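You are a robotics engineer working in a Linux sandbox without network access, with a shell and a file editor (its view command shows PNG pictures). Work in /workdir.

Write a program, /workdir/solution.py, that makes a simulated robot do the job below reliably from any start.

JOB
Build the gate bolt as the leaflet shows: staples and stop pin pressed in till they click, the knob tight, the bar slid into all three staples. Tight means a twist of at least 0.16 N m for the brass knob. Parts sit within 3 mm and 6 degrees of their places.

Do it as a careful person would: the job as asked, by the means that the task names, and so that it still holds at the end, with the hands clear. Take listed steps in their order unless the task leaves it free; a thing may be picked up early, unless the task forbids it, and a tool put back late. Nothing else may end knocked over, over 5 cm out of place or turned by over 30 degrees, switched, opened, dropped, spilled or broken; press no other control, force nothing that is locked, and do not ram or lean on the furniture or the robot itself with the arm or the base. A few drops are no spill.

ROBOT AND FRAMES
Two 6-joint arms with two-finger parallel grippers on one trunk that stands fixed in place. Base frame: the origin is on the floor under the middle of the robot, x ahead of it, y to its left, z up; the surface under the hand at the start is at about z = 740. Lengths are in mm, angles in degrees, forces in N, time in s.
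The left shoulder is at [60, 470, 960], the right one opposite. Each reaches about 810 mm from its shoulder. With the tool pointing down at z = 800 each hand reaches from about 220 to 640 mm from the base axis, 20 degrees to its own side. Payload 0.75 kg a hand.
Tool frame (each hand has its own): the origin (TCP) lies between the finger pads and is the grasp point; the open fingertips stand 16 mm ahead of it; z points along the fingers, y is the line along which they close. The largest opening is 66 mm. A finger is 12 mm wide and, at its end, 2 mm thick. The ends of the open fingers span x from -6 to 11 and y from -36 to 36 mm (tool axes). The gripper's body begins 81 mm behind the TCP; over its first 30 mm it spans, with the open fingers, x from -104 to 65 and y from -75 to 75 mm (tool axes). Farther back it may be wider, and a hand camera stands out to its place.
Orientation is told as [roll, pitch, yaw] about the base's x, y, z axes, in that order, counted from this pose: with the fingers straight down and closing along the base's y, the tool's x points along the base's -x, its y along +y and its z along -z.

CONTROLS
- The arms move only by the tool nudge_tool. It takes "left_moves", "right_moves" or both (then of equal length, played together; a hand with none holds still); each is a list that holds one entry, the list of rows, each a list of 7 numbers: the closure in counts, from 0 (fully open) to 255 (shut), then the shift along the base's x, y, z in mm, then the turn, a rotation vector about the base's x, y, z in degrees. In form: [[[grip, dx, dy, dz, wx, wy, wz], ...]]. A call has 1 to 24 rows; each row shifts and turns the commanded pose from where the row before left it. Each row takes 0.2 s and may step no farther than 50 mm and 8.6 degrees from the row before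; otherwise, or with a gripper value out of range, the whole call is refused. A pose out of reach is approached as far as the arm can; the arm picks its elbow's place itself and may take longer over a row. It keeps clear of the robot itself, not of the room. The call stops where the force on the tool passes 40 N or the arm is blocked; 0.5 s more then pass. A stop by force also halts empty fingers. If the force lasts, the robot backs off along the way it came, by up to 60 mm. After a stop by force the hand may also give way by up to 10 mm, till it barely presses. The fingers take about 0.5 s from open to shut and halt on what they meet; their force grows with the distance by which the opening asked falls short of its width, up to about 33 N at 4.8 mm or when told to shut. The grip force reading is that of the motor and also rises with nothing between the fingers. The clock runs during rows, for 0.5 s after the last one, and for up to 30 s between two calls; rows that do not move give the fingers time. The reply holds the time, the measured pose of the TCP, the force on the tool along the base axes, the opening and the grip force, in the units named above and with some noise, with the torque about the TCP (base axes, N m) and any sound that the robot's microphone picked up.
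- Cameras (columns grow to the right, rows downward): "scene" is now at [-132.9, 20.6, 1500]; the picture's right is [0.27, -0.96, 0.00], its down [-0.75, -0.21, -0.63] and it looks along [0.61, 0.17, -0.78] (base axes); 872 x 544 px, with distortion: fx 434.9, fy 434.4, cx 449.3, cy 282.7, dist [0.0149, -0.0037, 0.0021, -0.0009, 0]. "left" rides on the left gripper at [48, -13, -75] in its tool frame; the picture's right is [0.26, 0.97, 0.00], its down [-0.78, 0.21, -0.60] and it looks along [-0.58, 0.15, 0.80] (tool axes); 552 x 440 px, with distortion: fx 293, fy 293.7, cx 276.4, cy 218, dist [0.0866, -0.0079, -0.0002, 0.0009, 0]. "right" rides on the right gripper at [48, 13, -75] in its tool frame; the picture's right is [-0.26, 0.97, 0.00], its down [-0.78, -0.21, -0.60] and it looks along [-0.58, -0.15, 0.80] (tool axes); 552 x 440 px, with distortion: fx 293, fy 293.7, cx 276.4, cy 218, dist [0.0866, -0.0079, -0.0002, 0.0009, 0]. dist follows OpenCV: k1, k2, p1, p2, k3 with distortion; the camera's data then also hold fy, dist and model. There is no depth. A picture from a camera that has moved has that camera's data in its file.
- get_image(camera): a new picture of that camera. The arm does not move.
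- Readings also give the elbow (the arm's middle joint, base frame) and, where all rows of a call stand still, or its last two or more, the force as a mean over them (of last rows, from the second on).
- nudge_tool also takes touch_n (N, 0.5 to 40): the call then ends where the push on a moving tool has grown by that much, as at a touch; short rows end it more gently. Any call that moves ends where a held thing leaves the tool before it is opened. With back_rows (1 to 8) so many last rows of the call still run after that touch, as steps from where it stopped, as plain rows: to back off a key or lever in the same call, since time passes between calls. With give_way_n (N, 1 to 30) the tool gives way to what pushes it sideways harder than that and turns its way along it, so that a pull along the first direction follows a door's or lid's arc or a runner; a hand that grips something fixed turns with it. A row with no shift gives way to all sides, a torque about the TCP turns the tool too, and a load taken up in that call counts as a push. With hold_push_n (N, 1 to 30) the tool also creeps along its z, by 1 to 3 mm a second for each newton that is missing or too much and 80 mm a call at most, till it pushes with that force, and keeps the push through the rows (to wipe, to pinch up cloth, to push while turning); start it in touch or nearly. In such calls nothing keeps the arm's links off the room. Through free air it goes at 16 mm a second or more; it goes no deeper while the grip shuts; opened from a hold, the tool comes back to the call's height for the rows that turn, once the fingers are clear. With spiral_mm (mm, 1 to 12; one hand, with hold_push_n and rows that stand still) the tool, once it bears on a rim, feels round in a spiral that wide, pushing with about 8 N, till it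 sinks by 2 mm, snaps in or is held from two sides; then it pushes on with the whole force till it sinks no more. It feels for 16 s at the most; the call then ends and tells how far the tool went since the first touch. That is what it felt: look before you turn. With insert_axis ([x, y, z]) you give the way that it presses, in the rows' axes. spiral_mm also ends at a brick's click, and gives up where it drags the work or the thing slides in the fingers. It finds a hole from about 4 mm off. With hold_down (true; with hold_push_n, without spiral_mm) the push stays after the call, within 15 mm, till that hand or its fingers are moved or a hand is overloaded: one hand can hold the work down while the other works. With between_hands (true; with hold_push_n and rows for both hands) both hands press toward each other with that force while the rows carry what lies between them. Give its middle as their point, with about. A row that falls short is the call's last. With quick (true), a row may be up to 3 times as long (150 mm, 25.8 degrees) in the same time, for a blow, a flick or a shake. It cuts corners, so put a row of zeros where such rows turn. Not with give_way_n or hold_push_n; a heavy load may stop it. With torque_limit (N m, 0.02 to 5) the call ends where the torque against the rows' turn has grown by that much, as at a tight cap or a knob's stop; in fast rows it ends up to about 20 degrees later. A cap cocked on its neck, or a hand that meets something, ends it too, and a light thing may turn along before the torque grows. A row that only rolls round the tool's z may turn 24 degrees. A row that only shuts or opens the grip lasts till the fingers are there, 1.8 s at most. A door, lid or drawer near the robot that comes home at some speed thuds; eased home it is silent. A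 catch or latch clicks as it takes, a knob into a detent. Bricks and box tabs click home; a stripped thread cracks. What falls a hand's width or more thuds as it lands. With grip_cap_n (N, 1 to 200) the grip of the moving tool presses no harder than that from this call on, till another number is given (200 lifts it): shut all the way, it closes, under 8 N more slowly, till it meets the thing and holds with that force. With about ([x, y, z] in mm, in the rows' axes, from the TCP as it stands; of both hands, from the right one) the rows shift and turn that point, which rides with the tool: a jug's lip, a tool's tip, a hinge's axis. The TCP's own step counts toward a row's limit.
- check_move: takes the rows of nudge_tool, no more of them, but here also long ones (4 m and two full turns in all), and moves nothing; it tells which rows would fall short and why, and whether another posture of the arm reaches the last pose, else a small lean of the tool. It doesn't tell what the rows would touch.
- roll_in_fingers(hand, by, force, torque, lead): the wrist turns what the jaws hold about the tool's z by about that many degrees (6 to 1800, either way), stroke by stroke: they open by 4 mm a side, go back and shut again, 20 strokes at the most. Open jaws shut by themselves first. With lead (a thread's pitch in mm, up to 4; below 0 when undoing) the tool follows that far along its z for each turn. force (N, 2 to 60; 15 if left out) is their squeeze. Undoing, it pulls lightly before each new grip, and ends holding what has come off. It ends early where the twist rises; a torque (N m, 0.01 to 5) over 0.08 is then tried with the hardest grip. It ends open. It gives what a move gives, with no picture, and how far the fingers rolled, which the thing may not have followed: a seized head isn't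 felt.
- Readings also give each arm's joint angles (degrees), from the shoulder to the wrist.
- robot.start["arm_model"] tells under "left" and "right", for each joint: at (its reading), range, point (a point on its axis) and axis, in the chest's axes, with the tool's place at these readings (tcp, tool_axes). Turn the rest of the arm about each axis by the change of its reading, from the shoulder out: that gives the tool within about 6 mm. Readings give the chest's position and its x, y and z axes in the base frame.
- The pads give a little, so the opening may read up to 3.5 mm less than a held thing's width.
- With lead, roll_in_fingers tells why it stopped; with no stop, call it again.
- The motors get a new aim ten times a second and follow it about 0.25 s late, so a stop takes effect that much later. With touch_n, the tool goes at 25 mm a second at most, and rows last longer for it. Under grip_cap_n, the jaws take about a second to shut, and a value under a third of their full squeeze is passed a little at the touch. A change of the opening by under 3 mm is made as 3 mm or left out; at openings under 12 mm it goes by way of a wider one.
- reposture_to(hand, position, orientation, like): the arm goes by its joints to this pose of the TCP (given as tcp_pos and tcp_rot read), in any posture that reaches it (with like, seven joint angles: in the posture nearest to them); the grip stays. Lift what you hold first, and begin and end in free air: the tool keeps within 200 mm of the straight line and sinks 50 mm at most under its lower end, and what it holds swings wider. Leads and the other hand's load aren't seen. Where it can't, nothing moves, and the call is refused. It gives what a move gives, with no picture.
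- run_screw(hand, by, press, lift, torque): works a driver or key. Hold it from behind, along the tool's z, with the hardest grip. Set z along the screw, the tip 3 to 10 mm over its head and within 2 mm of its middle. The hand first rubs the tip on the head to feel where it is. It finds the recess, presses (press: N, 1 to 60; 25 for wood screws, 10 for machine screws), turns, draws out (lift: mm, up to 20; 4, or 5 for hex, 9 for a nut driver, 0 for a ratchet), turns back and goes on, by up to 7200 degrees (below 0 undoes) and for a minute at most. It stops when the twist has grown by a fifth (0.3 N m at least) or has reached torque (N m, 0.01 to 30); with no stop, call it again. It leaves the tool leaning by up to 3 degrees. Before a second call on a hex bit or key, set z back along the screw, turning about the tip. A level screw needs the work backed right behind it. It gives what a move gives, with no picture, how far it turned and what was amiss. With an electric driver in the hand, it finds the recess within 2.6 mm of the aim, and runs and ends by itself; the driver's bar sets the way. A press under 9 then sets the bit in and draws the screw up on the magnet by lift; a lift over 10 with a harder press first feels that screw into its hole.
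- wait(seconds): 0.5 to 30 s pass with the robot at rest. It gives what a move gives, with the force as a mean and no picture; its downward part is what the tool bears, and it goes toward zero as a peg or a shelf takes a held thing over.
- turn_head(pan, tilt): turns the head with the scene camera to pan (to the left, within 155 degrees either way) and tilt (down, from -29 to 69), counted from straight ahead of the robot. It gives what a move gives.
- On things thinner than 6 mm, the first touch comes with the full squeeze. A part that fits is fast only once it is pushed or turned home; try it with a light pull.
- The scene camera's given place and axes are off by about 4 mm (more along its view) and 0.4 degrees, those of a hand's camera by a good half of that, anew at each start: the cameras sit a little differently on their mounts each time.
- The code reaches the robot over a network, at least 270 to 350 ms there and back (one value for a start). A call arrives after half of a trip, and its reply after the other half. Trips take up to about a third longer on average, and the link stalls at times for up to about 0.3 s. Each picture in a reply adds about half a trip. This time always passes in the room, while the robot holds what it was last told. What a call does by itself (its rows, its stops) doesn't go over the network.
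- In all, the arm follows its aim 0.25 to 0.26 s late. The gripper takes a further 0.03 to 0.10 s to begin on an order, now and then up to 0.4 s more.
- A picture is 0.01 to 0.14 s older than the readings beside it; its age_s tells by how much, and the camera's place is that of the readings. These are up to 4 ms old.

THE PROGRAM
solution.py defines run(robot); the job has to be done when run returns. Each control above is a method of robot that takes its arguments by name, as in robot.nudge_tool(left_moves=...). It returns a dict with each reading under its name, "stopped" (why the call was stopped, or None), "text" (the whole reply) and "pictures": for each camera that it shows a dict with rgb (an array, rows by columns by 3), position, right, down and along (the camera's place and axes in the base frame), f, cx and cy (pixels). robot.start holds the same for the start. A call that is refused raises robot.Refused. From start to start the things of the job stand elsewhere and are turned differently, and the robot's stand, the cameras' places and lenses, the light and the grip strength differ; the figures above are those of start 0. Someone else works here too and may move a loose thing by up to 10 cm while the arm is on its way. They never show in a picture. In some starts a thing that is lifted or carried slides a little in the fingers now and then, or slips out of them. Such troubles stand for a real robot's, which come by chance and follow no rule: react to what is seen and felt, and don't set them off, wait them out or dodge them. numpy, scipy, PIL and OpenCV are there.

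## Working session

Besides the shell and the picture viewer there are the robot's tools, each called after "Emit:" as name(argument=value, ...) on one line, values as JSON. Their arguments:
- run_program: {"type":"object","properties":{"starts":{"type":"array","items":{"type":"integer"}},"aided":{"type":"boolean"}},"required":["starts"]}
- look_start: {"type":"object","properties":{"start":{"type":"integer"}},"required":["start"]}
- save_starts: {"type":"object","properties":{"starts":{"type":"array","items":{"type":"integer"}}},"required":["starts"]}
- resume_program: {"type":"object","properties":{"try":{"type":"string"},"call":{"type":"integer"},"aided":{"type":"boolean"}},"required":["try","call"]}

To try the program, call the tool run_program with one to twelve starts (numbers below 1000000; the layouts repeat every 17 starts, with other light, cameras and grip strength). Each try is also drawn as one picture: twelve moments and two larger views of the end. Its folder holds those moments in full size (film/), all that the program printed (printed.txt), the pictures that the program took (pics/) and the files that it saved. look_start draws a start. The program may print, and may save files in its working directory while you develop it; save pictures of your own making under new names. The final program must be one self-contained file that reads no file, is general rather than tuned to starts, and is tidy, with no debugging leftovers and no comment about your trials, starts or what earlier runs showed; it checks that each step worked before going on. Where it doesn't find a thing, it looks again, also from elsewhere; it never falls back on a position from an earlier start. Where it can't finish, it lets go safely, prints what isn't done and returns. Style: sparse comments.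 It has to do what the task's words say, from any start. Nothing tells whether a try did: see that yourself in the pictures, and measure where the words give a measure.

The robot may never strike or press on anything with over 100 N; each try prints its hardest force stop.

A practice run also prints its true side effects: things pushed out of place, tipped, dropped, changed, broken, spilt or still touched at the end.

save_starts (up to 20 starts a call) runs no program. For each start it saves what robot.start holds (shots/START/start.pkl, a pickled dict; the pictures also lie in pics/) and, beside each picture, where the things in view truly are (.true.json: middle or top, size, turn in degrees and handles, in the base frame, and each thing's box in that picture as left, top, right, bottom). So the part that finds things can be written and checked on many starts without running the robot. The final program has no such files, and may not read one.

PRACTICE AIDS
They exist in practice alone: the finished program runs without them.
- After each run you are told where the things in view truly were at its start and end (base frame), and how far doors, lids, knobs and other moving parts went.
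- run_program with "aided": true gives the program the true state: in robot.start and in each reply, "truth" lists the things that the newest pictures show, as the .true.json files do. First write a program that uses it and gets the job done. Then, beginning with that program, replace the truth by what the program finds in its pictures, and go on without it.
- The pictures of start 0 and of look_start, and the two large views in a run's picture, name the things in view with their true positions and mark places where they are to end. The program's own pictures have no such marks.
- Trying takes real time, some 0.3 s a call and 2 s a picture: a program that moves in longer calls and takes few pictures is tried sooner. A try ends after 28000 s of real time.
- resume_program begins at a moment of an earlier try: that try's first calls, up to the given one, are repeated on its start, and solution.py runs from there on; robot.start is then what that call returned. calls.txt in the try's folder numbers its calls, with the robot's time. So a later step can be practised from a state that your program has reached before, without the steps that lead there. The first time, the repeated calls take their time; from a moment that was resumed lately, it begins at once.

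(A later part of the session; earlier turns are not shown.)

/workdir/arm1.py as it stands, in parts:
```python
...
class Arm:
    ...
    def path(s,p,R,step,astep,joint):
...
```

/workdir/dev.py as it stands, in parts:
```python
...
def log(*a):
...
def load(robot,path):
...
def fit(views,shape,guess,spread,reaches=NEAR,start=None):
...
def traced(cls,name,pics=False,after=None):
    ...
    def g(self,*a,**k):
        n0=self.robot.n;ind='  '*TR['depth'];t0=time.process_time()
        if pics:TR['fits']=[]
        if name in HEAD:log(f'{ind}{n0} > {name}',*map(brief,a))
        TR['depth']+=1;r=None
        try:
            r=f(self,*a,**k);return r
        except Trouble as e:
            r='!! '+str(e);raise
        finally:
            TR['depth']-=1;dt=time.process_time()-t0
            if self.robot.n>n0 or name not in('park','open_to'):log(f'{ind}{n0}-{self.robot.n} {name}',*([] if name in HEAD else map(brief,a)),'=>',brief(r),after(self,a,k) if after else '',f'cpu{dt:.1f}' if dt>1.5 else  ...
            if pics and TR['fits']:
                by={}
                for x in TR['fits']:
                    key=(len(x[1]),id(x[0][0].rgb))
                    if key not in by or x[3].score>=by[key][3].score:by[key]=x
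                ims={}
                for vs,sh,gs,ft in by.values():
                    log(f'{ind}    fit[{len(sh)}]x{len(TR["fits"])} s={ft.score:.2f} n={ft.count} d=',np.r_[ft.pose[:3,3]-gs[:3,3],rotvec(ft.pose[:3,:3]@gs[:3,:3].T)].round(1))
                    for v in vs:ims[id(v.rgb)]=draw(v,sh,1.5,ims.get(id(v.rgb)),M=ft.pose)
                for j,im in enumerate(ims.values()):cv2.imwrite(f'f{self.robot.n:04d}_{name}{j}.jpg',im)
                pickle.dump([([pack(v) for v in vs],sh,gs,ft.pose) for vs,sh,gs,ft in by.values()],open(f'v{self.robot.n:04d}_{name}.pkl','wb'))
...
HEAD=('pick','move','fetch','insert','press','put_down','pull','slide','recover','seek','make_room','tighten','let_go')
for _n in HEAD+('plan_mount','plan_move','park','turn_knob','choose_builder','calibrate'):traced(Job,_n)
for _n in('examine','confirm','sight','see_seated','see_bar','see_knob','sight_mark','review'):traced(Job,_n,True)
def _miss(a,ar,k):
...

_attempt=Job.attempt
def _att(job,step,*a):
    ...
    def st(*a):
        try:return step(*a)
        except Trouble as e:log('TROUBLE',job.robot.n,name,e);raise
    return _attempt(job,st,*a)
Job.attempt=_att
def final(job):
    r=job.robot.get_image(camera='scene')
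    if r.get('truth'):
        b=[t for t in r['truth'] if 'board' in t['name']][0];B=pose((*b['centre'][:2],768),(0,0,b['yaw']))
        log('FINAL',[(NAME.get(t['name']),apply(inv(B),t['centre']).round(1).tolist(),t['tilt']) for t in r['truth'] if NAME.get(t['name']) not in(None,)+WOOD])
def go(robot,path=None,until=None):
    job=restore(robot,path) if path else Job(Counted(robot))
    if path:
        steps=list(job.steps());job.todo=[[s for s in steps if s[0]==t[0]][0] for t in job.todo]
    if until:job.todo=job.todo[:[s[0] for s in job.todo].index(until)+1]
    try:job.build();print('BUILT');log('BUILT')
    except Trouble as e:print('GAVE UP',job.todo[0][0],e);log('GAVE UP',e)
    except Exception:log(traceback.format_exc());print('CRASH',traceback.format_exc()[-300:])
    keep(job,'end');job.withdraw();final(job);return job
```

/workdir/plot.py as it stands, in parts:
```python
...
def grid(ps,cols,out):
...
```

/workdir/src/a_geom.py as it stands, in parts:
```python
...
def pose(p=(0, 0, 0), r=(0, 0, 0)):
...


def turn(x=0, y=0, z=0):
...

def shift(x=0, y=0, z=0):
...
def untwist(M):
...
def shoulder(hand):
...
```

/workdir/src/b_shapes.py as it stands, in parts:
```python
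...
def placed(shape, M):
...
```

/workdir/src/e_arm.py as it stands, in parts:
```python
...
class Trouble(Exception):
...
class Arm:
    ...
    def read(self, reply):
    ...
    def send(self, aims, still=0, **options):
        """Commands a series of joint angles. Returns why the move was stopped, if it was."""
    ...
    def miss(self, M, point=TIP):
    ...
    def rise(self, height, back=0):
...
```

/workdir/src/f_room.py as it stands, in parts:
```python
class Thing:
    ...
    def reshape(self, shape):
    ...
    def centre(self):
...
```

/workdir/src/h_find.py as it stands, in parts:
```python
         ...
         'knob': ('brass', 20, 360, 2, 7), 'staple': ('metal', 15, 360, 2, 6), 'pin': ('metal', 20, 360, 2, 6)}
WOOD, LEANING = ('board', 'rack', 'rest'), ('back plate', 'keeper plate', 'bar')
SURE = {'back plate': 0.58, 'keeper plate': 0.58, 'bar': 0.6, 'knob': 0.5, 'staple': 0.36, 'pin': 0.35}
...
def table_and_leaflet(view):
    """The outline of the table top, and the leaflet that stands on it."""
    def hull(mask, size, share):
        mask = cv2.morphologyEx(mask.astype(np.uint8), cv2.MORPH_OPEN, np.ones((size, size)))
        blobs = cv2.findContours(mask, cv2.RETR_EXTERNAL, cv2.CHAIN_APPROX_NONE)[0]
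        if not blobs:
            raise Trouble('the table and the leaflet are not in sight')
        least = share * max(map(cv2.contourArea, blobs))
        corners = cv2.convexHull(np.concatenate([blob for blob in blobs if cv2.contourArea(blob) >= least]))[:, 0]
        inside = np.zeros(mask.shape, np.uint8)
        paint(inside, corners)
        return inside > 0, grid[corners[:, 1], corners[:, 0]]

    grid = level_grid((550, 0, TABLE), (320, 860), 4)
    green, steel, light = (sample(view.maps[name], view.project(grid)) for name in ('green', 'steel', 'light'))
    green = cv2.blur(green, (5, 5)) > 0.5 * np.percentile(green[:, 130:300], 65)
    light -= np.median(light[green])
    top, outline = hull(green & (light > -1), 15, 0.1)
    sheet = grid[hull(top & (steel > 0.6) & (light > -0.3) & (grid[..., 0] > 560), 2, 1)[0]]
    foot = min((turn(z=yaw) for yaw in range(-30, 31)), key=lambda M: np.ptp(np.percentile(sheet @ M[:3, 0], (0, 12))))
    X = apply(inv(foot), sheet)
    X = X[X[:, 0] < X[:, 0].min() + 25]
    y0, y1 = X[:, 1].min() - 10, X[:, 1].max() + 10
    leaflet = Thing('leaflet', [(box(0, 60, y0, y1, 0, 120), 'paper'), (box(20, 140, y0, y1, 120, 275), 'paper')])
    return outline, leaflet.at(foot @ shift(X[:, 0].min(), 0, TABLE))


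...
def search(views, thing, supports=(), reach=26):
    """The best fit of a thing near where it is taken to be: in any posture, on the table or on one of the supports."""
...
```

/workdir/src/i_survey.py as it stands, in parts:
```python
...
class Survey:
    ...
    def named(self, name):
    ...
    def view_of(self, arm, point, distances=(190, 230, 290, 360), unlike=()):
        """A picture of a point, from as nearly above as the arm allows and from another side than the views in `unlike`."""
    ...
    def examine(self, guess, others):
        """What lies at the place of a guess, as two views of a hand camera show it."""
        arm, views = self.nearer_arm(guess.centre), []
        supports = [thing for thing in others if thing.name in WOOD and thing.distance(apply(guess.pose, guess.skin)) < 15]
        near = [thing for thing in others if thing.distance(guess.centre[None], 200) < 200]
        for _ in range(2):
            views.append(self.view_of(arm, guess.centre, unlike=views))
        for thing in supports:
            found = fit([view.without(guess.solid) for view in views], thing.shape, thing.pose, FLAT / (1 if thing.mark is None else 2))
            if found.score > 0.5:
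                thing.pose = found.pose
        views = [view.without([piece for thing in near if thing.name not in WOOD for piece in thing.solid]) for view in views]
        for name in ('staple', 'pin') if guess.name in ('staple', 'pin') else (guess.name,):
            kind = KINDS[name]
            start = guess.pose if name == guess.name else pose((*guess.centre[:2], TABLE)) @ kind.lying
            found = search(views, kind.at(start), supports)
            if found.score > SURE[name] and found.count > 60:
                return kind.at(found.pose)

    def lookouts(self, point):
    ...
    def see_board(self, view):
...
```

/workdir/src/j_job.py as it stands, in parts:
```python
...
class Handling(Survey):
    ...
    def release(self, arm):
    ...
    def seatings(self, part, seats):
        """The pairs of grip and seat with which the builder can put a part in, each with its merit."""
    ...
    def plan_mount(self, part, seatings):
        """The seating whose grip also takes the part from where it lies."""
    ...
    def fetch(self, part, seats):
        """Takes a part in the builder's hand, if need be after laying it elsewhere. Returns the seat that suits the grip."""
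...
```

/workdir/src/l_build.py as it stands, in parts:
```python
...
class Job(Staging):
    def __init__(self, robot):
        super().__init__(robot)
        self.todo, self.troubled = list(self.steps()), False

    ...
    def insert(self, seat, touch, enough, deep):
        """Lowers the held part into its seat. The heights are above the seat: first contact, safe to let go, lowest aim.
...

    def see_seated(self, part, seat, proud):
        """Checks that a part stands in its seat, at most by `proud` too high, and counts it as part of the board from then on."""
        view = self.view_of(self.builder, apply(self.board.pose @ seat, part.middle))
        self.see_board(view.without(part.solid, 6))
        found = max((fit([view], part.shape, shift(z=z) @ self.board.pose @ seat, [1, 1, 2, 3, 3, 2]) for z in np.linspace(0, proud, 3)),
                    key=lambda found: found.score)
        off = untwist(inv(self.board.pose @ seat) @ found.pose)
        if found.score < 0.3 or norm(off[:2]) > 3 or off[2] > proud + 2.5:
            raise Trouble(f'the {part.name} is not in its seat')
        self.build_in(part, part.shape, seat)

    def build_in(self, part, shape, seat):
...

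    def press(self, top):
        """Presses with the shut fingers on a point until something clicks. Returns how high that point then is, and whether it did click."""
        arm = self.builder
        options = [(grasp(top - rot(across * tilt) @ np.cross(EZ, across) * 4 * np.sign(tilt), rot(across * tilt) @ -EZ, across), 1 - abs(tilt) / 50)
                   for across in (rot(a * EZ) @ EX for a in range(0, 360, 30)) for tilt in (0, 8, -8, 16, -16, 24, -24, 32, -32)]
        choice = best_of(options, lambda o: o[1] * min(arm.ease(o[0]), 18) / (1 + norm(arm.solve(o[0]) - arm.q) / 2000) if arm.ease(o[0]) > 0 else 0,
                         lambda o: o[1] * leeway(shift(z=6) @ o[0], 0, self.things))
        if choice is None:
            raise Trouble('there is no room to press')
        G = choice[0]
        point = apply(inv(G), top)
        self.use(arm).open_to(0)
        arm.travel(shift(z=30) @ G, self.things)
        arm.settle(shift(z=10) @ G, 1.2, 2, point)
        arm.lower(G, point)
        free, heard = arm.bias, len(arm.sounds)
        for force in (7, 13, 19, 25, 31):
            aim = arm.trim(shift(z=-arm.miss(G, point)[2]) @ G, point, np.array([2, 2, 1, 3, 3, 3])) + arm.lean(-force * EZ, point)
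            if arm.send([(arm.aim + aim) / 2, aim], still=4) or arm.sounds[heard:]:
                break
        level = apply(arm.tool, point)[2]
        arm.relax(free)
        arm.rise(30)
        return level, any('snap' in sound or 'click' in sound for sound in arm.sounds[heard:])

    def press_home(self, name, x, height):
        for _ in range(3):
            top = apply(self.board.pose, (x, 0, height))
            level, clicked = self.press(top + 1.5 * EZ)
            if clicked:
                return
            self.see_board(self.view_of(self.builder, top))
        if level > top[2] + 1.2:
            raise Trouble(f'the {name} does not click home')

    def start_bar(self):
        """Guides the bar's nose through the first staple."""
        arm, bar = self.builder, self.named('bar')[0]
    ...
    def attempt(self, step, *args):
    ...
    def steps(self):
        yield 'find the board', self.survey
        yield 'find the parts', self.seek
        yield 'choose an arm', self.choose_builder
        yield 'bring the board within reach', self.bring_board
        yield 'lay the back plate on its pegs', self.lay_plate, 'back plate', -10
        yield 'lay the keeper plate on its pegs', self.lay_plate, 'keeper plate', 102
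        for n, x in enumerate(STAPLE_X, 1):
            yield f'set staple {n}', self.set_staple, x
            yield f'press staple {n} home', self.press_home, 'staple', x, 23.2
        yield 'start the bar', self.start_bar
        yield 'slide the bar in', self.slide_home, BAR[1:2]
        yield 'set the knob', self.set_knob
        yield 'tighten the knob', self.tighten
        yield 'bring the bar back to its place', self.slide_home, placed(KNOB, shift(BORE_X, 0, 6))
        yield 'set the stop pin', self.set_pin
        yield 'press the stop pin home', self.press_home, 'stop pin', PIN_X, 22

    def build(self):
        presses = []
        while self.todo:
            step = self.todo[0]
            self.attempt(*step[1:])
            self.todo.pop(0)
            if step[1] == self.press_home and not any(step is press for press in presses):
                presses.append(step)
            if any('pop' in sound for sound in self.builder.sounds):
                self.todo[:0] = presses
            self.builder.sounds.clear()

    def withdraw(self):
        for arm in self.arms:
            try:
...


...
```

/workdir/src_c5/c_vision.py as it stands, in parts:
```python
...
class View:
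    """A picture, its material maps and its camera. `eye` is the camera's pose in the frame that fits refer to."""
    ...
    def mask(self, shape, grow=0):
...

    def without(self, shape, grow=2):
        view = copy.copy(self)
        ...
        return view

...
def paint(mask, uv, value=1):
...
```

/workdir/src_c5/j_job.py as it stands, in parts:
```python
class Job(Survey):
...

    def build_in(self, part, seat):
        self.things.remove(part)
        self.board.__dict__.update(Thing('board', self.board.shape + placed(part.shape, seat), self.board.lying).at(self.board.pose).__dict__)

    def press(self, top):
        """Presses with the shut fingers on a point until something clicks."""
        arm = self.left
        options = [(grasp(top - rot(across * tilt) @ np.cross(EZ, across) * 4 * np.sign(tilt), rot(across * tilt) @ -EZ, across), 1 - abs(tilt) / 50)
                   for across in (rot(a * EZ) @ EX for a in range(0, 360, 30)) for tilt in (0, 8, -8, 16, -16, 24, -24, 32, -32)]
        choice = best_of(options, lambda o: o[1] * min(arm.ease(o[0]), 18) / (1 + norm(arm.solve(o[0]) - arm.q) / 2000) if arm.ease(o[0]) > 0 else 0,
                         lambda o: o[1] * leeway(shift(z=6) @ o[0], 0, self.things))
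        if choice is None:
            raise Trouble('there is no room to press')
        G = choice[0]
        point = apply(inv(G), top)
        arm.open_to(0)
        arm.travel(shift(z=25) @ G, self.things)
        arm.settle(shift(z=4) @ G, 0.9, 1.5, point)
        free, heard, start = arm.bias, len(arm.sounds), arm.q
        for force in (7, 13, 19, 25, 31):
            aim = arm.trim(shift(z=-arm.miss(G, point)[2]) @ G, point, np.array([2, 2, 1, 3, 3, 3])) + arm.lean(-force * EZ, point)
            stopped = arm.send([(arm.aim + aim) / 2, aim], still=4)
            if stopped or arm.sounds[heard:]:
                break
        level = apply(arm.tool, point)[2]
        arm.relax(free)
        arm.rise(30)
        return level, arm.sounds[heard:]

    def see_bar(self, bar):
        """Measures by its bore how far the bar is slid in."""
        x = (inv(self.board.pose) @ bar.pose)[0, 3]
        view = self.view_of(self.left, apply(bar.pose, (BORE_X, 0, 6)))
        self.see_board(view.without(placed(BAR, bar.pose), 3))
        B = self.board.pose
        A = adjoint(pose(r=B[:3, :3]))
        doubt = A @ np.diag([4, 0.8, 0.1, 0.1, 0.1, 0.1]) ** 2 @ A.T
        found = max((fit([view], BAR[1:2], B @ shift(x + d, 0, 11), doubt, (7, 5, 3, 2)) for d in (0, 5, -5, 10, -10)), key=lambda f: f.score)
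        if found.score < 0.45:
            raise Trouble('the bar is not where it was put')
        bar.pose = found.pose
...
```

```bash
cd /workdir; rm -rf src_c6; cp -r src src_c6
python3 - <<'E'
import re
def sub(f,a,b,n=1):
    s=open(f).read();assert s.count(a)>=1,(f,a);open(f,'w').write(s.replace(a,b) if n==0 else s.replace(a,b,n))
sub('src/c_vision.py','''    def without(self''','''    def contrast(self, shape):
        """How much more like steel the picture is within a shape's outline than just around it."""
        core, ring = cv2.erode(self.mask(shape), np.ones((3, 3))), self.mask(shape, 6) - self.mask(shape, 2)
        inside, around = (cv2.mean(self.maps['steel'], zone & (1 - self.hidden))[0] for zone in (core, ring))
        return inside - around

    def without(self''')
sub('src/h_find.py','''    def hull(mask, size, share):''','''    def hull(mask, size, share, inset=0):''')
sub('src/h_find.py','''        corners = cv2.convexHull(np.concatenate([blob for blob in blobs if cv2.contourArea(blob) >= least]))[:, 0]
        inside = np.zeros(mask.shape, np.uint8)
        paint(inside, corners)
        return inside > 0, grid[corners[:, 1], corners[:, 0]]
''','''        inside = np.zeros(mask.shape, np.uint8)
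        paint(inside, cv2.convexHull(np.concatenate([blob for blob in blobs if cv2.contourArea(blob) >= least]))[:, 0])
        return cv2.erode(inside, np.ones((2 * inset + 1,) * 2), borderValue=0) > 0
''')
sub('src/h_find.py','''    top, outline = hull(green & (light > -1), 15, 0.1)
    sheet = grid[hull(top & (steel > 0.6) & (light > -0.3) & (grid[..., 0] > 560), 2, 1)[0]]
''','''    top, safe = (grid_mask for grid_mask in (hull(green & (light > -1), 15, 0.1, inset) for inset in (0, 5)))
    outline = grid[safe][cv2.convexHull(grid[safe][:, :2].astype(np.float32), returnPoints=False)[:, 0]]
    sheet = grid[hull(top & (steel > 0.6) & (light > -0.3) & (grid[..., 0] > 560), 2, 1)]
''')
sub('src/h_find.py','top, safe = (grid_mask for grid_mask in (hull(green & (light > -1), 15, 0.1, inset) for inset in (0, 5)))','top, safe = (hull(green & (light > -1), 15, 0.1, inset) for inset in (0, 5))')
sub('src/i_survey.py','''        for name in ('staple', 'pin') if guess.name in ('staple', 'pin') else (guess.name,):
            kind = KINDS[name]
            start = guess.pose if name == guess.name else pose((*guess.centre[:2], TABLE)) @ kind.lying
            found = search(views, kind.at(start), supports)
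            if found.score > SURE[name] and found.count > 60:
                return kind.at(found.pose)
''','''        best, top = None, 0
        for name in SMALL if guess.name in SMALL else (guess.name,):
            kind = KINDS[name]
            found = search(views, kind.at(guess.pose if name == guess.name else pose((*guess.centre[:2], TABLE)) @ kind.lying), supports)
            seen = kind.at(found.pose)
            if found.score > max(SURE[name], top) and found.count > 60:
                if name not in SMALL or np.mean([view.contrast(seen.solid) for view in views]) > 0.4:
                    best, top = seen, found.score
        return best
''')
sub('src/h_find.py',"WOOD, LEANING = ('board', 'rack', 'rest'), ('back plate', 'keeper plate', 'bar')","WOOD, LEANING, SMALL = ('board', 'rack', 'rest'), ('back plate', 'keeper plate', 'bar'), ('staple', 'pin')")
s=open('src/l_build.py').read()
a=s.index('    def see_seated(');b=s.index('    def press(self')
s=s[:a]+'''    def build_in(self, part, seat):
        """Counts a part as belonging to the board from now on."""
        self.things.remove(part)
        self.built[seat[0, 3], part.name] = part, seat
        self.reshape_board()

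    def reshape_board(self):
        self.board.reshape(BOARD + [piece for part, seat in self.built.values() for piece in placed(part.shape, seat)])

    def lay_plate(self, name, x):
        part, arm = self.named(name)[0], self.builder
        seat = self.fetch(part, [shift(x) @ turn(z=yaw) for yaw in (0, 180)])
        self.insert(seat, 8.6, 1.5, 0)
        self.release(arm)
        arm.rise(40)
        view = self.view_of(arm, part.centre)
        self.see_board(view.without(part.solid, 6))
        found = fit([view], part.shape, self.board.pose @ seat, [1, 1, 2, 3, 3, 2])
        off = untwist(inv(self.board.pose @ seat) @ found.pose)
        if found.score < 0.45 or norm(off[:2]) > 2 or off[2] > 2.5:
            raise Trouble(f'the {name} does not lie on its pegs')
        self.build_in(part, seat)

    def stand_in(self, name, seats, heights):
        effort = lambda part: norm(part.centre - shoulder(self.builder.hand)) + 300 * (not self.plan_mount(part, self.seatings(part, seats)))
        part = min(self.named(name), key=effort)
        seat = self.fetch(part, seats)
        self.insert(seat, *heights)
        self.release(self.builder)
        self.build_in(part, seat)
        self.builder.rise(25, 15)

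    def fit_staple(self, x):
        if (x, 'staple') not in self.built:
            self.stand_in('staple', [shift(x, 0, 5) @ turn(z=yaw) for yaw in (0, 180)], (16, 12, 7))
        self.press_home('staple', x, 23.2)

    def fit_pin(self):
        if (PIN_X, 'pin') not in self.built:
            self.stand_in('pin', [shift(PIN_X) @ turn(z=yaw) for yaw in range(0, 360, 15)], (12, 8, 4))
        self.press_home('pin', PIN_X, 22)

'''+s[b:]
s=s.replace('''            if arm.send([(arm.aim + aim) / 2, aim], still=4) or arm.sounds[heard:]:
                break
''','''            if arm.send([(arm.aim + aim) / 2, aim], still=4) or arm.sounds[heard:] or arm.miss(G, point)[2] > 6:
                break
''')
s=s.replace('''            if clicked:
                return
            self.see_board(self.view_of''','''            if clicked:
                return
            if level < top[2] - 4:
                part, seat = self.built.pop((x, name))
                self.reshape_board()
                self.lost.append(part.at(self.board.pose @ seat))
                raise Trouble(f'the {name} is not in its place')
            self.see_board(self.view_of''')
s=s.replace('self.todo, self.troubled = list(self.steps()), False','self.todo, self.built, self.troubled = list(self.steps()), {}, False')
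s=s.replace('''            yield f'set staple {n}', self.set_staple, x
            yield f'press staple {n} home', self.press_home, 'staple', x, 23.2
''','''            yield f'press staple {n} in', self.fit_staple, x
''')
s=s.replace('''        yield 'set the stop pin', self.set_pin
        yield 'press the stop pin home', self.press_home, 'stop pin', PIN_X, 22
''','''        yield 'press the stop pin in', self.fit_pin
''')
a=s.index('    def build(self):');b=s.index('    def withdraw(')
s=s[:a]+'''    def build(self):
        while self.todo:
            self.attempt(*self.todo[0][1:])
            self.todo.pop(0)
            if any('pop' in sound for sound in self.builder.sounds):
                self.todo[:0] = [(f'press the {name} home again', self.press_home, name, x, seat[2, 3] + part.hi[:, 2].max())
                                 for (x, name), (part, seat) in self.built.items() if name in SMALL]
            self.builder.sounds.clear()

'''+s[b:]
open('src/l_build.py','w').write(s)
sub('dev.py',"for _n in HEAD+('plan_mount','plan_move',","for _n in HEAD+('plan_move',")
sub('dev.py',"'sight','see_seated',","'sight',")
sub('dev.py',"steps=list(job.steps());job.todo=[[s for s in steps if s[0]==t[0]][0] for t in job.todo]","steps=list(job.steps());job.todo=[([s for s in steps if s[0]==t[0]]+[t])[0] for t in job.todo]")
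E
grep -n "table_and_leaflet" -A22 src/h_find.py | head -40; cat > /tmp/a.py <<'E'
import sys;sys.path.insert(0,'/workdir')
from dev import *
for s in range(17):
    d=pickle.load(open(f'data/scene_{s+17}.pkl','rb')) if os.path.exists(f'data/scene_{s+17}.pkl') else pickle.load(open(f'data/scene_{s}.pkl','rb'))
    p=d[0] if isinstance(d,(tuple,list)) else d
    if 'pictures' in p:p=p['pictures']['scene']
    o,l=table_and_leaflet(View(p));print(s,o.min(0),o.max(0),len(o),l.pose[:2,3])
E
python3 /tmp/a.py
```

```text
51:def table_and_leaflet(view):
52-    """The outline of the table top, and the leaflet that stands on it."""
53-    def hull(mask, size, share, inset=0):
54-        mask = cv2.morphologyEx(mask.astype(np.uint8), cv2.MORPH_OPEN, np.ones((size, size)))
55-        blobs = cv2.findContours(mask, cv2.RETR_EXTERNAL, cv2.CHAIN_APPROX_NONE)[0]
56-        if not blobs:
57-            raise Trouble('the table and the leaflet are not in sight')
58-        least = share * max(map(cv2.contourArea, blobs))
59-        inside = np.zeros(mask.shape, np.uint8)
60-        paint(inside, cv2.convexHull(np.concatenate([blob for blob in blobs if cv2.contourArea(blob) >= least]))[:, 0])
61-        return cv2.erode(inside, np.ones((2 * inset + 1,) * 2), borderValue=0) > 0
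62-
63-    grid = level_grid((550, 0, TABLE), (320, 860), 4)
64-    green, steel, light = (sample(view.maps[name], view.project(grid)) for name in ('green', 'steel', 'light'))
65-    green = cv2.blur(green, (5, 5)) > 0.5 * np.percentile(green[:, 130:300], 65)
66-    light -= np.median(light[green])
67-    top, safe = (hull(green & (light > -1), 15, 0.1, inset) for inset in (0, 5))
68-    outline = grid[safe][cv2.convexHull(grid[safe][:, :2].astype(np.float32), returnPoints=False)[:, 0]]
69-    sheet = grid[hull(top & (steel > 0.6) & (light > -0.3) & (grid[..., 0] > 560), 2, 1)]
70-    foot = min((turn(z=yaw) for yaw in range(-30, 31)), key=lambda M: np.ptp(np.percentile(sheet @ M[:3, 0], (0, 12))))
71-    X = apply(inv(foot), sheet)
72-    X = X[X[:, 0] < X[:, 0].min() + 25]
73-    y0, y1 = X[:, 1].min() - 10, X[:, 1].max() + 10
0 [ 258. -504.  740.] [850. 672. 740.] 13 [664.13 -81.55]
1 [ 258. -544.  740.] [850. 636. 740.] 14 [754.   0.]
2 [ 266. -608.  740.] [850. 548. 740.] 8 [713.49  87.61]
3 [ 266. -408.  740.] [850. 760. 740.] 11 [720.88 -25.17]
4 [ 250. -500.  740.] [850. 656. 740.] 10 [634.   0.]
5 [ 258. -488.  740.] [850. 668. 740.] 12 [708.3  -24.73]
6 [ 266. -504.  740.] [850. 648. 740.] 11 [693.41  48.49]
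7 [ 250. -500.  740.] [850. 664. 740.] 14 [710.   0.]
8 [ 250. -492.  740.] [850. 656. 740.] 11 [714.34  49.95]
9 [ 258. -400.  740.] [850. 768. 740.] 14 [733.87 -12.81]
10 [ 262. -404.  740.] [850. 776. 740.] 16 [726.38 -38.07]
11 [ 250. -492.  740.] [850. 668. 740.] 14 [708.3   86.97]
12 [ 262. -400.  740.] [850. 776. 740.] 13 [695.02 -48.6 ]
13 [ 262. -408.  740.] [850. 772. 740.] 11 [739.11  38.74]
14 [ 254. -604.  740.] [850. 576. 740.] 13 [684.24 145.44]
15 [ 262. -592.  740.] [850. 560. 740.] 13 [710.   0.]
16 [ 258. -600.  740.] [850. 568. 740.] 12 [736.41 -64.43]
```

```bash
cd /workdir; python3 - <<'E'
def sub(f,a,b,n=1):
    s=open(f).read();assert s.count(a)>=1,(f,a);open(f,'w').write(s.replace(a,b,n))
sub('dev.py',"except Trouble as e:log('TROUBLE',job.robot.n,name,e);raise","""except Trouble as e:
            log('TROUBLE',job.robot.n,name,e);TR['troubles']=TR.get('troubles',0)+1
            if TR['troubles']>TR.get('patience',7) or job.robot.n>1700:raise Enough(str(e))
            raise""")
sub('dev.py',"_attempt=Job.attempt","class Enough(Exception):pass\n_attempt=Job.attempt")
sub('dev.py',"    except Trouble as e:print('GAVE UP'","    except (Trouble,Enough) as e:print('GAVE UP'")
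sub('dev.py',"def final(job):","def print(*a):\n    import builtins\n    if not str(a[0]).startswith('Trying'):builtins.print(*a)\ndef final(job):")
E
cat solution.py
```

```text
import sys;sys.path.insert(0,'/workdir')
from dev import *
def run(robot):go(robot)
```

Emit:
run_program(starts=[3,10,4,6], aided=true)

```text
start 3: the program crashed; ended at 0 s after 0 calls; force stops 0; side effects: none; picture: runs/037_start3/film.png
truly, at the start (base frame, mm): oak show board middle [587.0, 124.0, 758.0], turned -87.0 degrees; back plate middle [360.0, 586.0, 755.0], turned 135.0 degrees; keeper plate middle [626.0, 372.0, 742.0], turned -104.0 degrees; slide bar middle [358.0, 379.0, 760.0], turned -25.0 degrees; guide staple middle [445.0, 164.0, 747.0], turned -145.0 degrees; guide staple middle [305.0, -180.0, 747.0], turned -6.0 degrees; guide staple middle [409.0, 81.0, 747.0], turned -5.0 degrees; brass knob middle [304.0, 4.0, 753.0], turned -123.0 degrees; stop pin middle [403.0, -235.0, 748.0], turned -90.0 degrees; staple rack middle [370.0, -80.0, 752.0], turned -90.0 degrees; plate rest middle [373.0, 467.0, 747.0], turned -87.0 degrees
truly, at the end (base frame, mm): oak show board middle [587.0, 124.0, 758.0], turned -87.0 degrees; back plate middle [360.0, 586.0, 755.0], turned 135.0 degrees; keeper plate middle [626.0, 372.0, 742.0], turned -104.0 degrees; slide bar middle [358.0, 379.0, 760.0], turned -25.0 degrees; guide staple middle [445.0, 164.0, 747.0], turned -145.0 degrees; guide staple middle [305.0, -180.0, 747.0], turned -6.0 degrees; guide staple middle [409.0, 81.0, 747.0], turned -5.0 degrees; brass knob middle [304.0, 4.0, 753.0], turned -123.0 degrees; stop pin middle [403.0, -235.0, 748.0], turned -90.0 degrees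; staple rack middle [370.0, -80.0, 752.0], turned -90.0 degrees; plate rest middle [373.0, 467.0, 747.0], turned -87.0 degrees
Traceback (most recent call last):
  File "/workdir/dev.py", line 188, in go
    try:job.build();print('BUILT');log('BUILT')
        ~~~~~~~~~^^
  File "/workdir/src/l_build.py", line 299, in build
    self.attempt(*self.todo[0][1:])
    ~~~~~~~~~~~~^^^^^^^^^^^^^^^^^^^
  File "/workdir/dev.py", line 166, in _att
    name=job.todo[0][0].replace(' ','_');log('\n#####',name,job.robot.n,'t',job.builder.reply['t'],'real',round(time.time()-TR.setdefault('t0',time.time())),'cpu',round(time.process_time()));keep(job,name)
                                         ~~~^^^^^^^^^^^^^^^^^^^^^^^^^^^^^^^^^^^^^^^^^^^^^^^^^^^^^^^^^^^^^^^^^^^^^^^^^^^^^^^^^^^^^^^^^^^^^^^^^^^^^^^^^^^^^^^^^^^^^^^^^^^^^^^^^^^^^^^^^^^^^^^^^^
  File "/workdir/dev.py", line 5, in log
    with open('log.txt','a') as f: print(*a,file=f)
                                   ~~~~~^^^^^^^^^^^
TypeError: print() got an unexpected keyword argument 'file'

During handling of the above exception, another exception occurred:

Traceback (most recent call last):
  File "solution.py", line 3, in run
    def run(robot):go(robot)
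                   ~~^^^^^^^
  File "/workdir/dev.py", line 190, in go
    except Exception:log(traceback.format_exc());print('CRASH',traceback.format_exc()[-300:])
                     ~~~^^^^^^^^^^^^^^^^^^^^^^^^
  File "/workdir/dev.py", line 5, in log
    with open('log.txt','a') as f: print(*a,file=f)
                                   ~~~~~^^^^^^^^^^^
TypeError: print() got an unexpected keyword argument 'file'

start 10: the program crashed; ended at 0 s after 0 calls; force stops 0; side effects: none; picture: runs/037_start10/film.png
truly, at the start (base frame, mm): oak show board middle [525.0, 160.0, 758.0], turned -90.0 degrees; back plate middle [539.0, 494.0, 742.0], turned -62.0 degrees; keeper plate middle [308.0, 307.0, 742.0], turned -174.0 degrees; slide bar middle [330.0, 166.0, 746.0], turned -105.0 degrees; guide staple middle [643.0, 91.0, 747.0], turned 64.0 degrees; guide staple middle [496.0, -123.0, 747.0], turned 115.0 degrees; guide staple middle [412.0, 101.0, 747.0], turned 104.0 degrees; brass knob middle [526.0, -29.0, 753.0], turned -118.0 degrees; stop pin middle [347.0, -261.0, 748.0], turned -58.0 degrees; staple rack middle [370.0, -80.0, 752.0], turned -90.0 degrees; plate rest middle [395.0, 470.0, 747.0], turned -90.0 degrees
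truly, at the end (base frame, mm): oak show board middle [525.0, 160.0, 758.0], turned -90.0 degrees; back plate middle [539.0, 494.0, 742.0], turned -62.0 degrees; keeper plate middle [308.0, 307.0, 742.0], turned -174.0 degrees; slide bar middle [330.0, 166.0, 746.0], turned -105.0 degrees; guide staple middle [643.0, 91.0, 747.0], turned 64.0 degrees; guide staple middle [496.0, -123.0, 747.0], turned 115.0 degrees; guide staple middle [412.0, 101.0, 747.0], turned 104.0 degrees; brass knob middle [526.0, -29.0, 753.0], turned -118.0 degrees; stop pin middle [347.0, -261.0, 748.0], turned -58.0 degrees; staple rack middle [370.0, -80.0, 752.0], turned -90.0 degrees; plate rest middle [395.0, 470.0, 747.0], turned -90.0 degrees
Traceback (most recent call last):
  File "/workdir/dev.py", line 188, in go
    try:job.build();print('BUILT');log('BUILT')
        ~~~~~~~~~^^
  File "/workdir/src/l_build.py", line 299, in build
    self.attempt(*self.todo[0][1:])
    ~~~~~~~~~~~~^^^^^^^^^^^^^^^^^^^
  File "/workdir/dev.py", line 166, in _att
    name=job.todo[0][0].replace(' ','_');log('\n#####',name,job.robot.n,'t',job.builder.reply['t'],'real',round(time.time()-TR.setdefault('t0',time.time())),'cpu',round(time.process_time()));keep(job,name)
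                                         ~~~^^^^^^^^^^^^^^^^^^^^^^^^^^^^^^^^^^^^^^^^^^^^^^^^^^^^^^^^^^^^^^^^^^^^^^^^^^^^^^^^^^^^^^^^^^^^^^^^^^^^^^^^^^^^^^^^^^^^^^^^^^^^^^^^^^^^^^^^^^^^^^^^^^
  File "/workdir/dev.py", line 5, in log
    with open('log.txt','a') as f: print(*a,file=f)
                                   ~~~~~^^^^^^^^^^^
TypeError: print() got an unexpected keyword argument 'file'

During handling of the above exception, another exception occurred:

Traceback (most recent call last):
  File "solution.py", line 3, in run
    def run(robot):go(robot)
                   ~~^^^^^^^
  File "/workdir/dev.py", line 190, in go
    except Exception:log(traceback.format_exc());print('CRASH',traceback.format_exc()[-300:])
                     ~~~^^^^^^^^^^^^^^^^^^^^^^^^
  File "/workdir/dev.py", line 5, in log
    with open('log.txt','a') as f: print(*a,file=f)
                                   ~~~~~^^^^^^^^^^^
TypeError: print() got an unexpected keyword argument 'file'

start 4: the program crashed; ended at 0 s after 0 calls; force stops 0; side effects: none; picture: runs/037_start4/film.png
truly, at the start (base frame, mm): oak show board middle [515.0, 62.0, 758.0], turned -95.0 degrees; back plate middle [339.0, 459.0, 756.0], turned -156.0 degrees; keeper plate middle [289.0, 119.0, 742.0], turned 73.0 degrees; slide bar middle [501.0, 345.0, 746.0], turned -80.0 degrees; guide staple middle [536.0, -141.0, 747.0], turned 137.0 degrees; guide staple middle [362.0, 112.0, 747.0], turned -90.0 degrees; guide staple middle [447.0, -230.0, 747.0], turned 41.0 degrees; brass knob middle [269.0, -255.0, 753.0], turned -89.0 degrees; stop pin middle [271.0, 17.0, 748.0], turned 2.0 degrees; staple rack middle [320.0, -180.0, 752.0], turned -90.0 degrees; plate rest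 middle [345.0, 370.0, 747.0], turned -90.0 degrees
truly, at the end (base frame, mm): oak show board middle [515.0, 62.0, 758.0], turned -95.0 degrees; back plate middle [339.0, 459.0, 756.0], turned -156.0 degrees; keeper plate middle [289.0, 119.0, 742.0], turned 73.0 degrees; slide bar middle [501.0, 345.0, 746.0], turned -80.0 degrees; guide staple middle [536.0, -141.0, 747.0], turned 137.0 degrees; guide staple middle [362.0, 112.0, 747.0], turned -90.0 degrees; guide staple middle [447.0, -230.0, 747.0], turned 41.0 degrees; brass knob middle [269.0, -255.0, 753.0], turned -89.0 degrees; stop pin middle [271.0, 17.0, 748.0], turned 2.0 degrees; staple rack middle [320.0, -180.0, 752.0], turned -90.0 degrees; plate rest middle [345.0, 370.0, 747.0], turned -90.0 degrees
Traceback (most recent call last):
  File "/workdir/dev.py", line 188, in go
    try:job.build();print('BUILT');log('BUILT')
        ~~~~~~~~~^^
  File "/workdir/src/l_build.py", line 299, in build
    self.attempt(*self.todo[0][1:])
    ~~~~~~~~~~~~^^^^^^^^^^^^^^^^^^^
  File "/workdir/dev.py", line 166, in _att
    name=job.todo[0][0].replace(' ','_');log('\n#####',name,job.robot.n,'t',job.builder.reply['t'],'real',round(time.time()-TR.setdefault('t0',time.time())),'cpu',round(time.process_time()));keep(job,name)
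                                         ~~~^^^^^^^^^^^^^^^^^^^^^^^^^^^^^^^^^^^^^^^^^^^^^^^^^^^^^^^^^^^^^^^^^^^^^^^^^^^^^^^^^^^^^^^^^^^^^^^^^^^^^^^^^^^^^^^^^^^^^^^^^^^^^^^^^^^^^^^^^^^^^^^^^^
  File "/workdir/dev.py", line 5, in log
    with open('log.txt','a') as f: print(*a,file=f)
                                   ~~~~~^^^^^^^^^^^
TypeError: print() got an unexpected keyword argument 'file'

During handling of the above exception, another exception occurred:

Traceback (most recent call last):
  File "solution.py", line 3, in run
    def run(robot):go(robot)
                   ~~^^^^^^^
  File "/workdir/dev.py", line 190, in go
    except Exception:log(traceback.format_exc());print('CRASH',traceback.format_exc()[-300:])
                     ~~~^^^^^^^^^^^^^^^^^^^^^^^^
  File "/workdir/dev.py", line 5, in log
    with open('log.txt','a') as f: print(*a,file=f)
                                   ~~~~~^^^^^^^^^^^
TypeError: print() got an unexpected keyword argument 'file'

start 6: the program crashed; ended at 0 s after 0 calls; force stops 0; side effects: none; picture: runs/037_start6/film.png
truly, at the start (base frame, mm): oak show board middle [547.0, -26.0, 758.0], turned 81.0 degrees; back plate middle [443.0, 372.0, 756.0], turned -45.0 degrees; keeper plate middle [417.0, 17.0, 742.0], turned 99.0 degrees; slide bar middle [365.0, 220.0, 746.0], turned 155.0 degrees; guide staple middle [312.0, 82.0, 747.0], turned -98.0 degrees; guide staple middle [386.0, 115.0, 747.0], turned -127.0 degrees; guide staple middle [414.0, -51.0, 747.0], turned -103.0 degrees; brass knob middle [305.0, 46.0, 753.0], turned -88.0 degrees; stop pin middle [353.0, -128.0, 748.0], turned 142.0 degrees; staple rack middle [307.0, -128.0, 752.0], turned -90.0 degrees; plate rest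 middle [478.0, 377.0, 747.0], turned -65.0 degrees
truly, at the end (base frame, mm): oak show board middle [547.0, -26.0, 758.0], turned 81.0 degrees; back plate middle [443.0, 372.0, 756.0], turned -45.0 degrees; keeper plate middle [417.0, 17.0, 742.0], turned 99.0 degrees; slide bar middle [365.0, 220.0, 746.0], turned 155.0 degrees; guide staple middle [312.0, 82.0, 747.0], turned -98.0 degrees; guide staple middle [386.0, 115.0, 747.0], turned -127.0 degrees; guide staple middle [414.0, -51.0, 747.0], turned -103.0 degrees; brass knob middle [305.0, 46.0, 753.0], turned -88.0 degrees; stop pin middle [353.0, -128.0, 748.0], turned 142.0 degrees; staple rack middle [307.0, -128.0, 752.0], turned -90.0 degrees; plate rest middle [478.0, 377.0, 747.0], turned -65.0 degrees
Traceback (most recent call last):
  File "/workdir/dev.py", line 188, in go
    try:job.build();print('BUILT');log('BUILT')
        ~~~~~~~~~^^
  File "/workdir/src/l_build.py", line 299, in build
    self.attempt(*self.todo[0][1:])
    ~~~~~~~~~~~~^^^^^^^^^^^^^^^^^^^
  File "/workdir/dev.py", line 166, in _att
    name=job.todo[0][0].replace(' ','_');log('\n#####',name,job.robot.n,'t',job.builder.reply['t'],'real',round(time.time()-TR.setdefault('t0',time.time())),'cpu',round(time.process_time()));keep(job,name)
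                                         ~~~^^^^^^^^^^^^^^^^^^^^^^^^^^^^^^^^^^^^^^^^^^^^^^^^^^^^^^^^^^^^^^^^^^^^^^^^^^^^^^^^^^^^^^^^^^^^^^^^^^^^^^^^^^^^^^^^^^^^^^^^^^^^^^^^^^^^^^^^^^^^^^^^^^
  File "/workdir/dev.py", line 5, in log
    with open('log.txt','a') as f: print(*a,file=f)
                                   ~~~~~^^^^^^^^^^^
TypeError: print() got an unexpected keyword argument 'file'

During handling of the above exception, another exception occurred:

Traceback (most recent call last):
  File "solution.py", line 3, in run
    def run(robot):go(robot)
                   ~~^^^^^^^
  File "/workdir/dev.py", line 190, in go
    except Exception:log(traceback.format_exc());print('CRASH',traceback.format_exc()[-300:])
                     ~~~^^^^^^^^^^^^^^^^^^^^^^^^
  File "/workdir/dev.py", line 5, in log
    with open('log.txt','a') as f: print(*a,file=f)
                                   ~~~~~^^^^^^^^^^^
TypeError: print() got an unexpected keyword argument 'file'
```

```bash
cd /workdir; python3 - <<'E'
s=open('dev.py').read()
s=s.replace("def print(*a):","def print(*a,**k):").replace("if not str(a[0]).startswith('Trying'):builtins.print(*a)","if not(a and str(a[0]).startswith('Trying')):builtins.print(*a,**k)")
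open('dev.py','w').write(s)
E
cat > smoke.py <<'E'
import os,pickle,runpy,sys,shutil
os.makedirs('/tmp/smoke',exist_ok=True);os.chdir('/tmp/smoke')
if os.path.exists('log.txt'):os.remove('log.txt')
class Done(BaseException):pass
class R:
    start=pickle.load(open('/workdir/shots/3/start.pkl','rb'));n=0
    class Refused(Exception):pass
    def __getattr__(s,k):
        def f(**a):
            R.n+=1
            if R.n>6:raise Done
            return dict(R.start,stopped=None)
        return f
try:runpy.run_path('/workdir/solution.py')['run'](R())
except Done:print('smoke ok',R.n)
E
python3 smoke.py; python3 -m pyflakes --version 2>&1 | head -1
```

```text
smoke ok 7
python3.13: No module named pyflakes
```

Emit:
run_program(starts=[3,10,4,6], aided=true)

```text
start 3: the program ran to its end; ended at 2579 s after 1155 calls; force stops 1, the hardest at 40 N; side effects: none; picture: runs/038_start3/film.png
truly, at the start (base frame, mm): oak show board middle [587.0, 124.0, 758.0], turned -87.0 degrees; back plate middle [360.0, 586.0, 755.0], turned 135.0 degrees; keeper plate middle [626.0, 372.0, 742.0], turned -104.0 degrees; slide bar middle [358.0, 379.0, 760.0], turned -25.0 degrees; guide staple middle [445.0, 164.0, 747.0], turned -145.0 degrees; guide staple middle [305.0, -180.0, 747.0], turned -6.0 degrees; guide staple middle [409.0, 81.0, 747.0], turned -5.0 degrees; brass knob middle [304.0, 4.0, 753.0], turned -123.0 degrees; stop pin middle [403.0, -235.0, 748.0], turned -90.0 degrees; staple rack middle [370.0, -80.0, 752.0], turned -90.0 degrees; plate rest middle [373.0, 467.0, 747.0], turned -87.0 degrees
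truly, at the end (base frame, mm): oak show board middle [535.0, 257.0, 758.0], turned -85.0 degrees; back plate middle [534.0, 267.0, 770.0], turned 95.0 degrees; keeper plate middle [542.0, 156.0, 770.0], turned 95.0 degrees; slide bar middle [536.0, 238.0, 779.0], turned -86.0 degrees; guide staple middle [537.0, 222.0, 774.0], turned 95.0 degrees; guide staple middle [543.0, 156.0, 774.0], turned 95.0 degrees; guide staple middle [530.0, 312.0, 774.0], turned 94.0 degrees; brass knob middle [535.0, 256.0, 797.0], turned 85.0 degrees; stop pin middle [524.0, 382.0, 771.0], turned 62.0 degrees; plate rest middle [373.0, 467.0, 747.0], turned -87.0 degrees
BUILT

start 10: the program ran to its end; ended at 2592 s after 1182 calls; force stops 0; side effects: none; picture: runs/038_start10/film.png
truly, at the start (base frame, mm): oak show board middle [525.0, 160.0, 758.0], turned -90.0 degrees; back plate middle [539.0, 494.0, 742.0], turned -62.0 degrees; keeper plate middle [308.0, 307.0, 742.0], turned -174.0 degrees; slide bar middle [330.0, 166.0, 746.0], turned -105.0 degrees; guide staple middle [643.0, 91.0, 747.0], turned 64.0 degrees; guide staple middle [496.0, -123.0, 747.0], turned 115.0 degrees; guide staple middle [412.0, 101.0, 747.0], turned 104.0 degrees; brass knob middle [526.0, -29.0, 753.0], turned -118.0 degrees; stop pin middle [347.0, -261.0, 748.0], turned -58.0 degrees; staple rack middle [370.0, -80.0, 752.0], turned -90.0 degrees; plate rest middle [395.0, 470.0, 747.0], turned -90.0 degrees
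truly, at the end (base frame, mm): oak show board middle [495.0, 195.0, 758.0], turned -86.0 degrees; back plate middle [494.0, 205.0, 770.0], turned 94.0 degrees; keeper plate middle [502.0, 93.0, 770.0], turned 94.0 degrees; slide bar middle [496.0, 175.0, 779.0], turned -86.0 degrees; guide staple middle [497.0, 160.0, 774.0], turned 94.0 degrees; guide staple middle [502.0, 93.0, 774.0], turned 94.0 degrees; guide staple middle [491.0, 249.0, 774.0], turned 94.0 degrees; brass knob middle [495.0, 193.0, 797.0], turned 109.0 degrees; stop pin middle [487.0, 319.0, 776.0], turned 58.0 degrees; plate rest middle [395.0, 470.0, 747.0], turned -90.0 degrees
GAVE UP press the stop pin in the left arm was stopped: stopped in row 3 (left hand): the held thing left the tool; the commanded pose is now the measured one

start 4: the program ran to its end; ended at 1976 s after 866 calls; force stops 0; side effects: none; picture: runs/038_start4/film.png
truly, at the start (base frame, mm): oak show board middle [515.0, 62.0, 758.0], turned -95.0 degrees; back plate middle [339.0, 459.0, 756.0], turned -156.0 degrees; keeper plate middle [289.0, 119.0, 742.0], turned 73.0 degrees; slide bar middle [501.0, 345.0, 746.0], turned -80.0 degrees; guide staple middle [536.0, -141.0, 747.0], turned 137.0 degrees; guide staple middle [362.0, 112.0, 747.0], turned -90.0 degrees; guide staple middle [447.0, -230.0, 747.0], turned 41.0 degrees; brass knob middle [269.0, -255.0, 753.0], turned -89.0 degrees; stop pin middle [271.0, 17.0, 748.0], turned 2.0 degrees; staple rack middle [320.0, -180.0, 752.0], turned -90.0 degrees; plate rest middle [345.0, 370.0, 747.0], turned -90.0 degrees
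truly, at the end (base frame, mm): oak show board middle [481.0, 155.0, 758.0], turned -93.0 degrees; back plate middle [482.0, 165.0, 770.0], turned -93.0 degrees; keeper plate middle [477.0, 53.0, 770.0], turned 87.0 degrees; slide bar middle [480.0, 134.0, 779.0], turned -93.0 degrees; guide staple middle [479.0, 120.0, 774.0], turned 87.0 degrees; guide staple middle [484.0, 210.0, 774.0], turned 87.0 degrees; guide staple middle [476.0, 53.0, 774.0], turned 87.0 degrees; brass knob middle [481.0, 152.0, 797.0], turned -101.0 degrees; stop pin middle [486.0, 280.0, 771.0], turned 122.0 degrees; plate rest middle [345.0, 370.0, 747.0], turned -90.0 degrees; staple rack middle [320.0, -180.0, 752.0], turned -90.0 degrees
BUILT

start 6: the program ran to its end; ended at 781 s after 321 calls; force stops 1, the hardest at 40 N; side effects: none; picture: runs/038_start6/film.png
truly, at the start (base frame, mm): oak show board middle [547.0, -26.0, 758.0], turned 81.0 degrees; back plate middle [443.0, 372.0, 756.0], turned -45.0 degrees; keeper plate middle [417.0, 17.0, 742.0], turned 99.0 degrees; slide bar middle [365.0, 220.0, 746.0], turned 155.0 degrees; guide staple middle [312.0, 82.0, 747.0], turned -98.0 degrees; guide staple middle [386.0, 115.0, 747.0], turned -127.0 degrees; guide staple middle [414.0, -51.0, 747.0], turned -103.0 degrees; brass knob middle [305.0, 46.0, 753.0], turned -88.0 degrees; stop pin middle [353.0, -128.0, 748.0], turned 142.0 degrees; staple rack middle [307.0, -128.0, 752.0], turned -90.0 degrees; plate rest middle [478.0, 377.0, 747.0], turned -65.0 degrees
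truly, at the end (base frame, mm): oak show board middle [420.0, 178.0, 758.0], turned 88.0 degrees; back plate middle [379.0, 558.0, 742.0], turned 22.0 degrees; keeper plate middle [366.0, 389.0, 742.0], turned -1.0 degrees; slide bar middle [296.0, 237.0, 746.0], turned 89.0 degrees; guide staple middle [312.0, 82.0, 747.0], turned -98.0 degrees; guide staple middle [580.0, 233.0, 747.0], turned 30.0 degrees; guide staple middle [414.0, -51.0, 747.0], turned -103.0 degrees; brass knob middle [305.0, 46.0, 753.0], turned -88.0 degrees; stop pin middle [353.0, -128.0, 748.0], turned 142.0 degrees; plate rest middle [478.0, 449.0, 747.0], turned -71.0 degrees
GAVE UP lay the back plate on its pegs it went wrong too often
```

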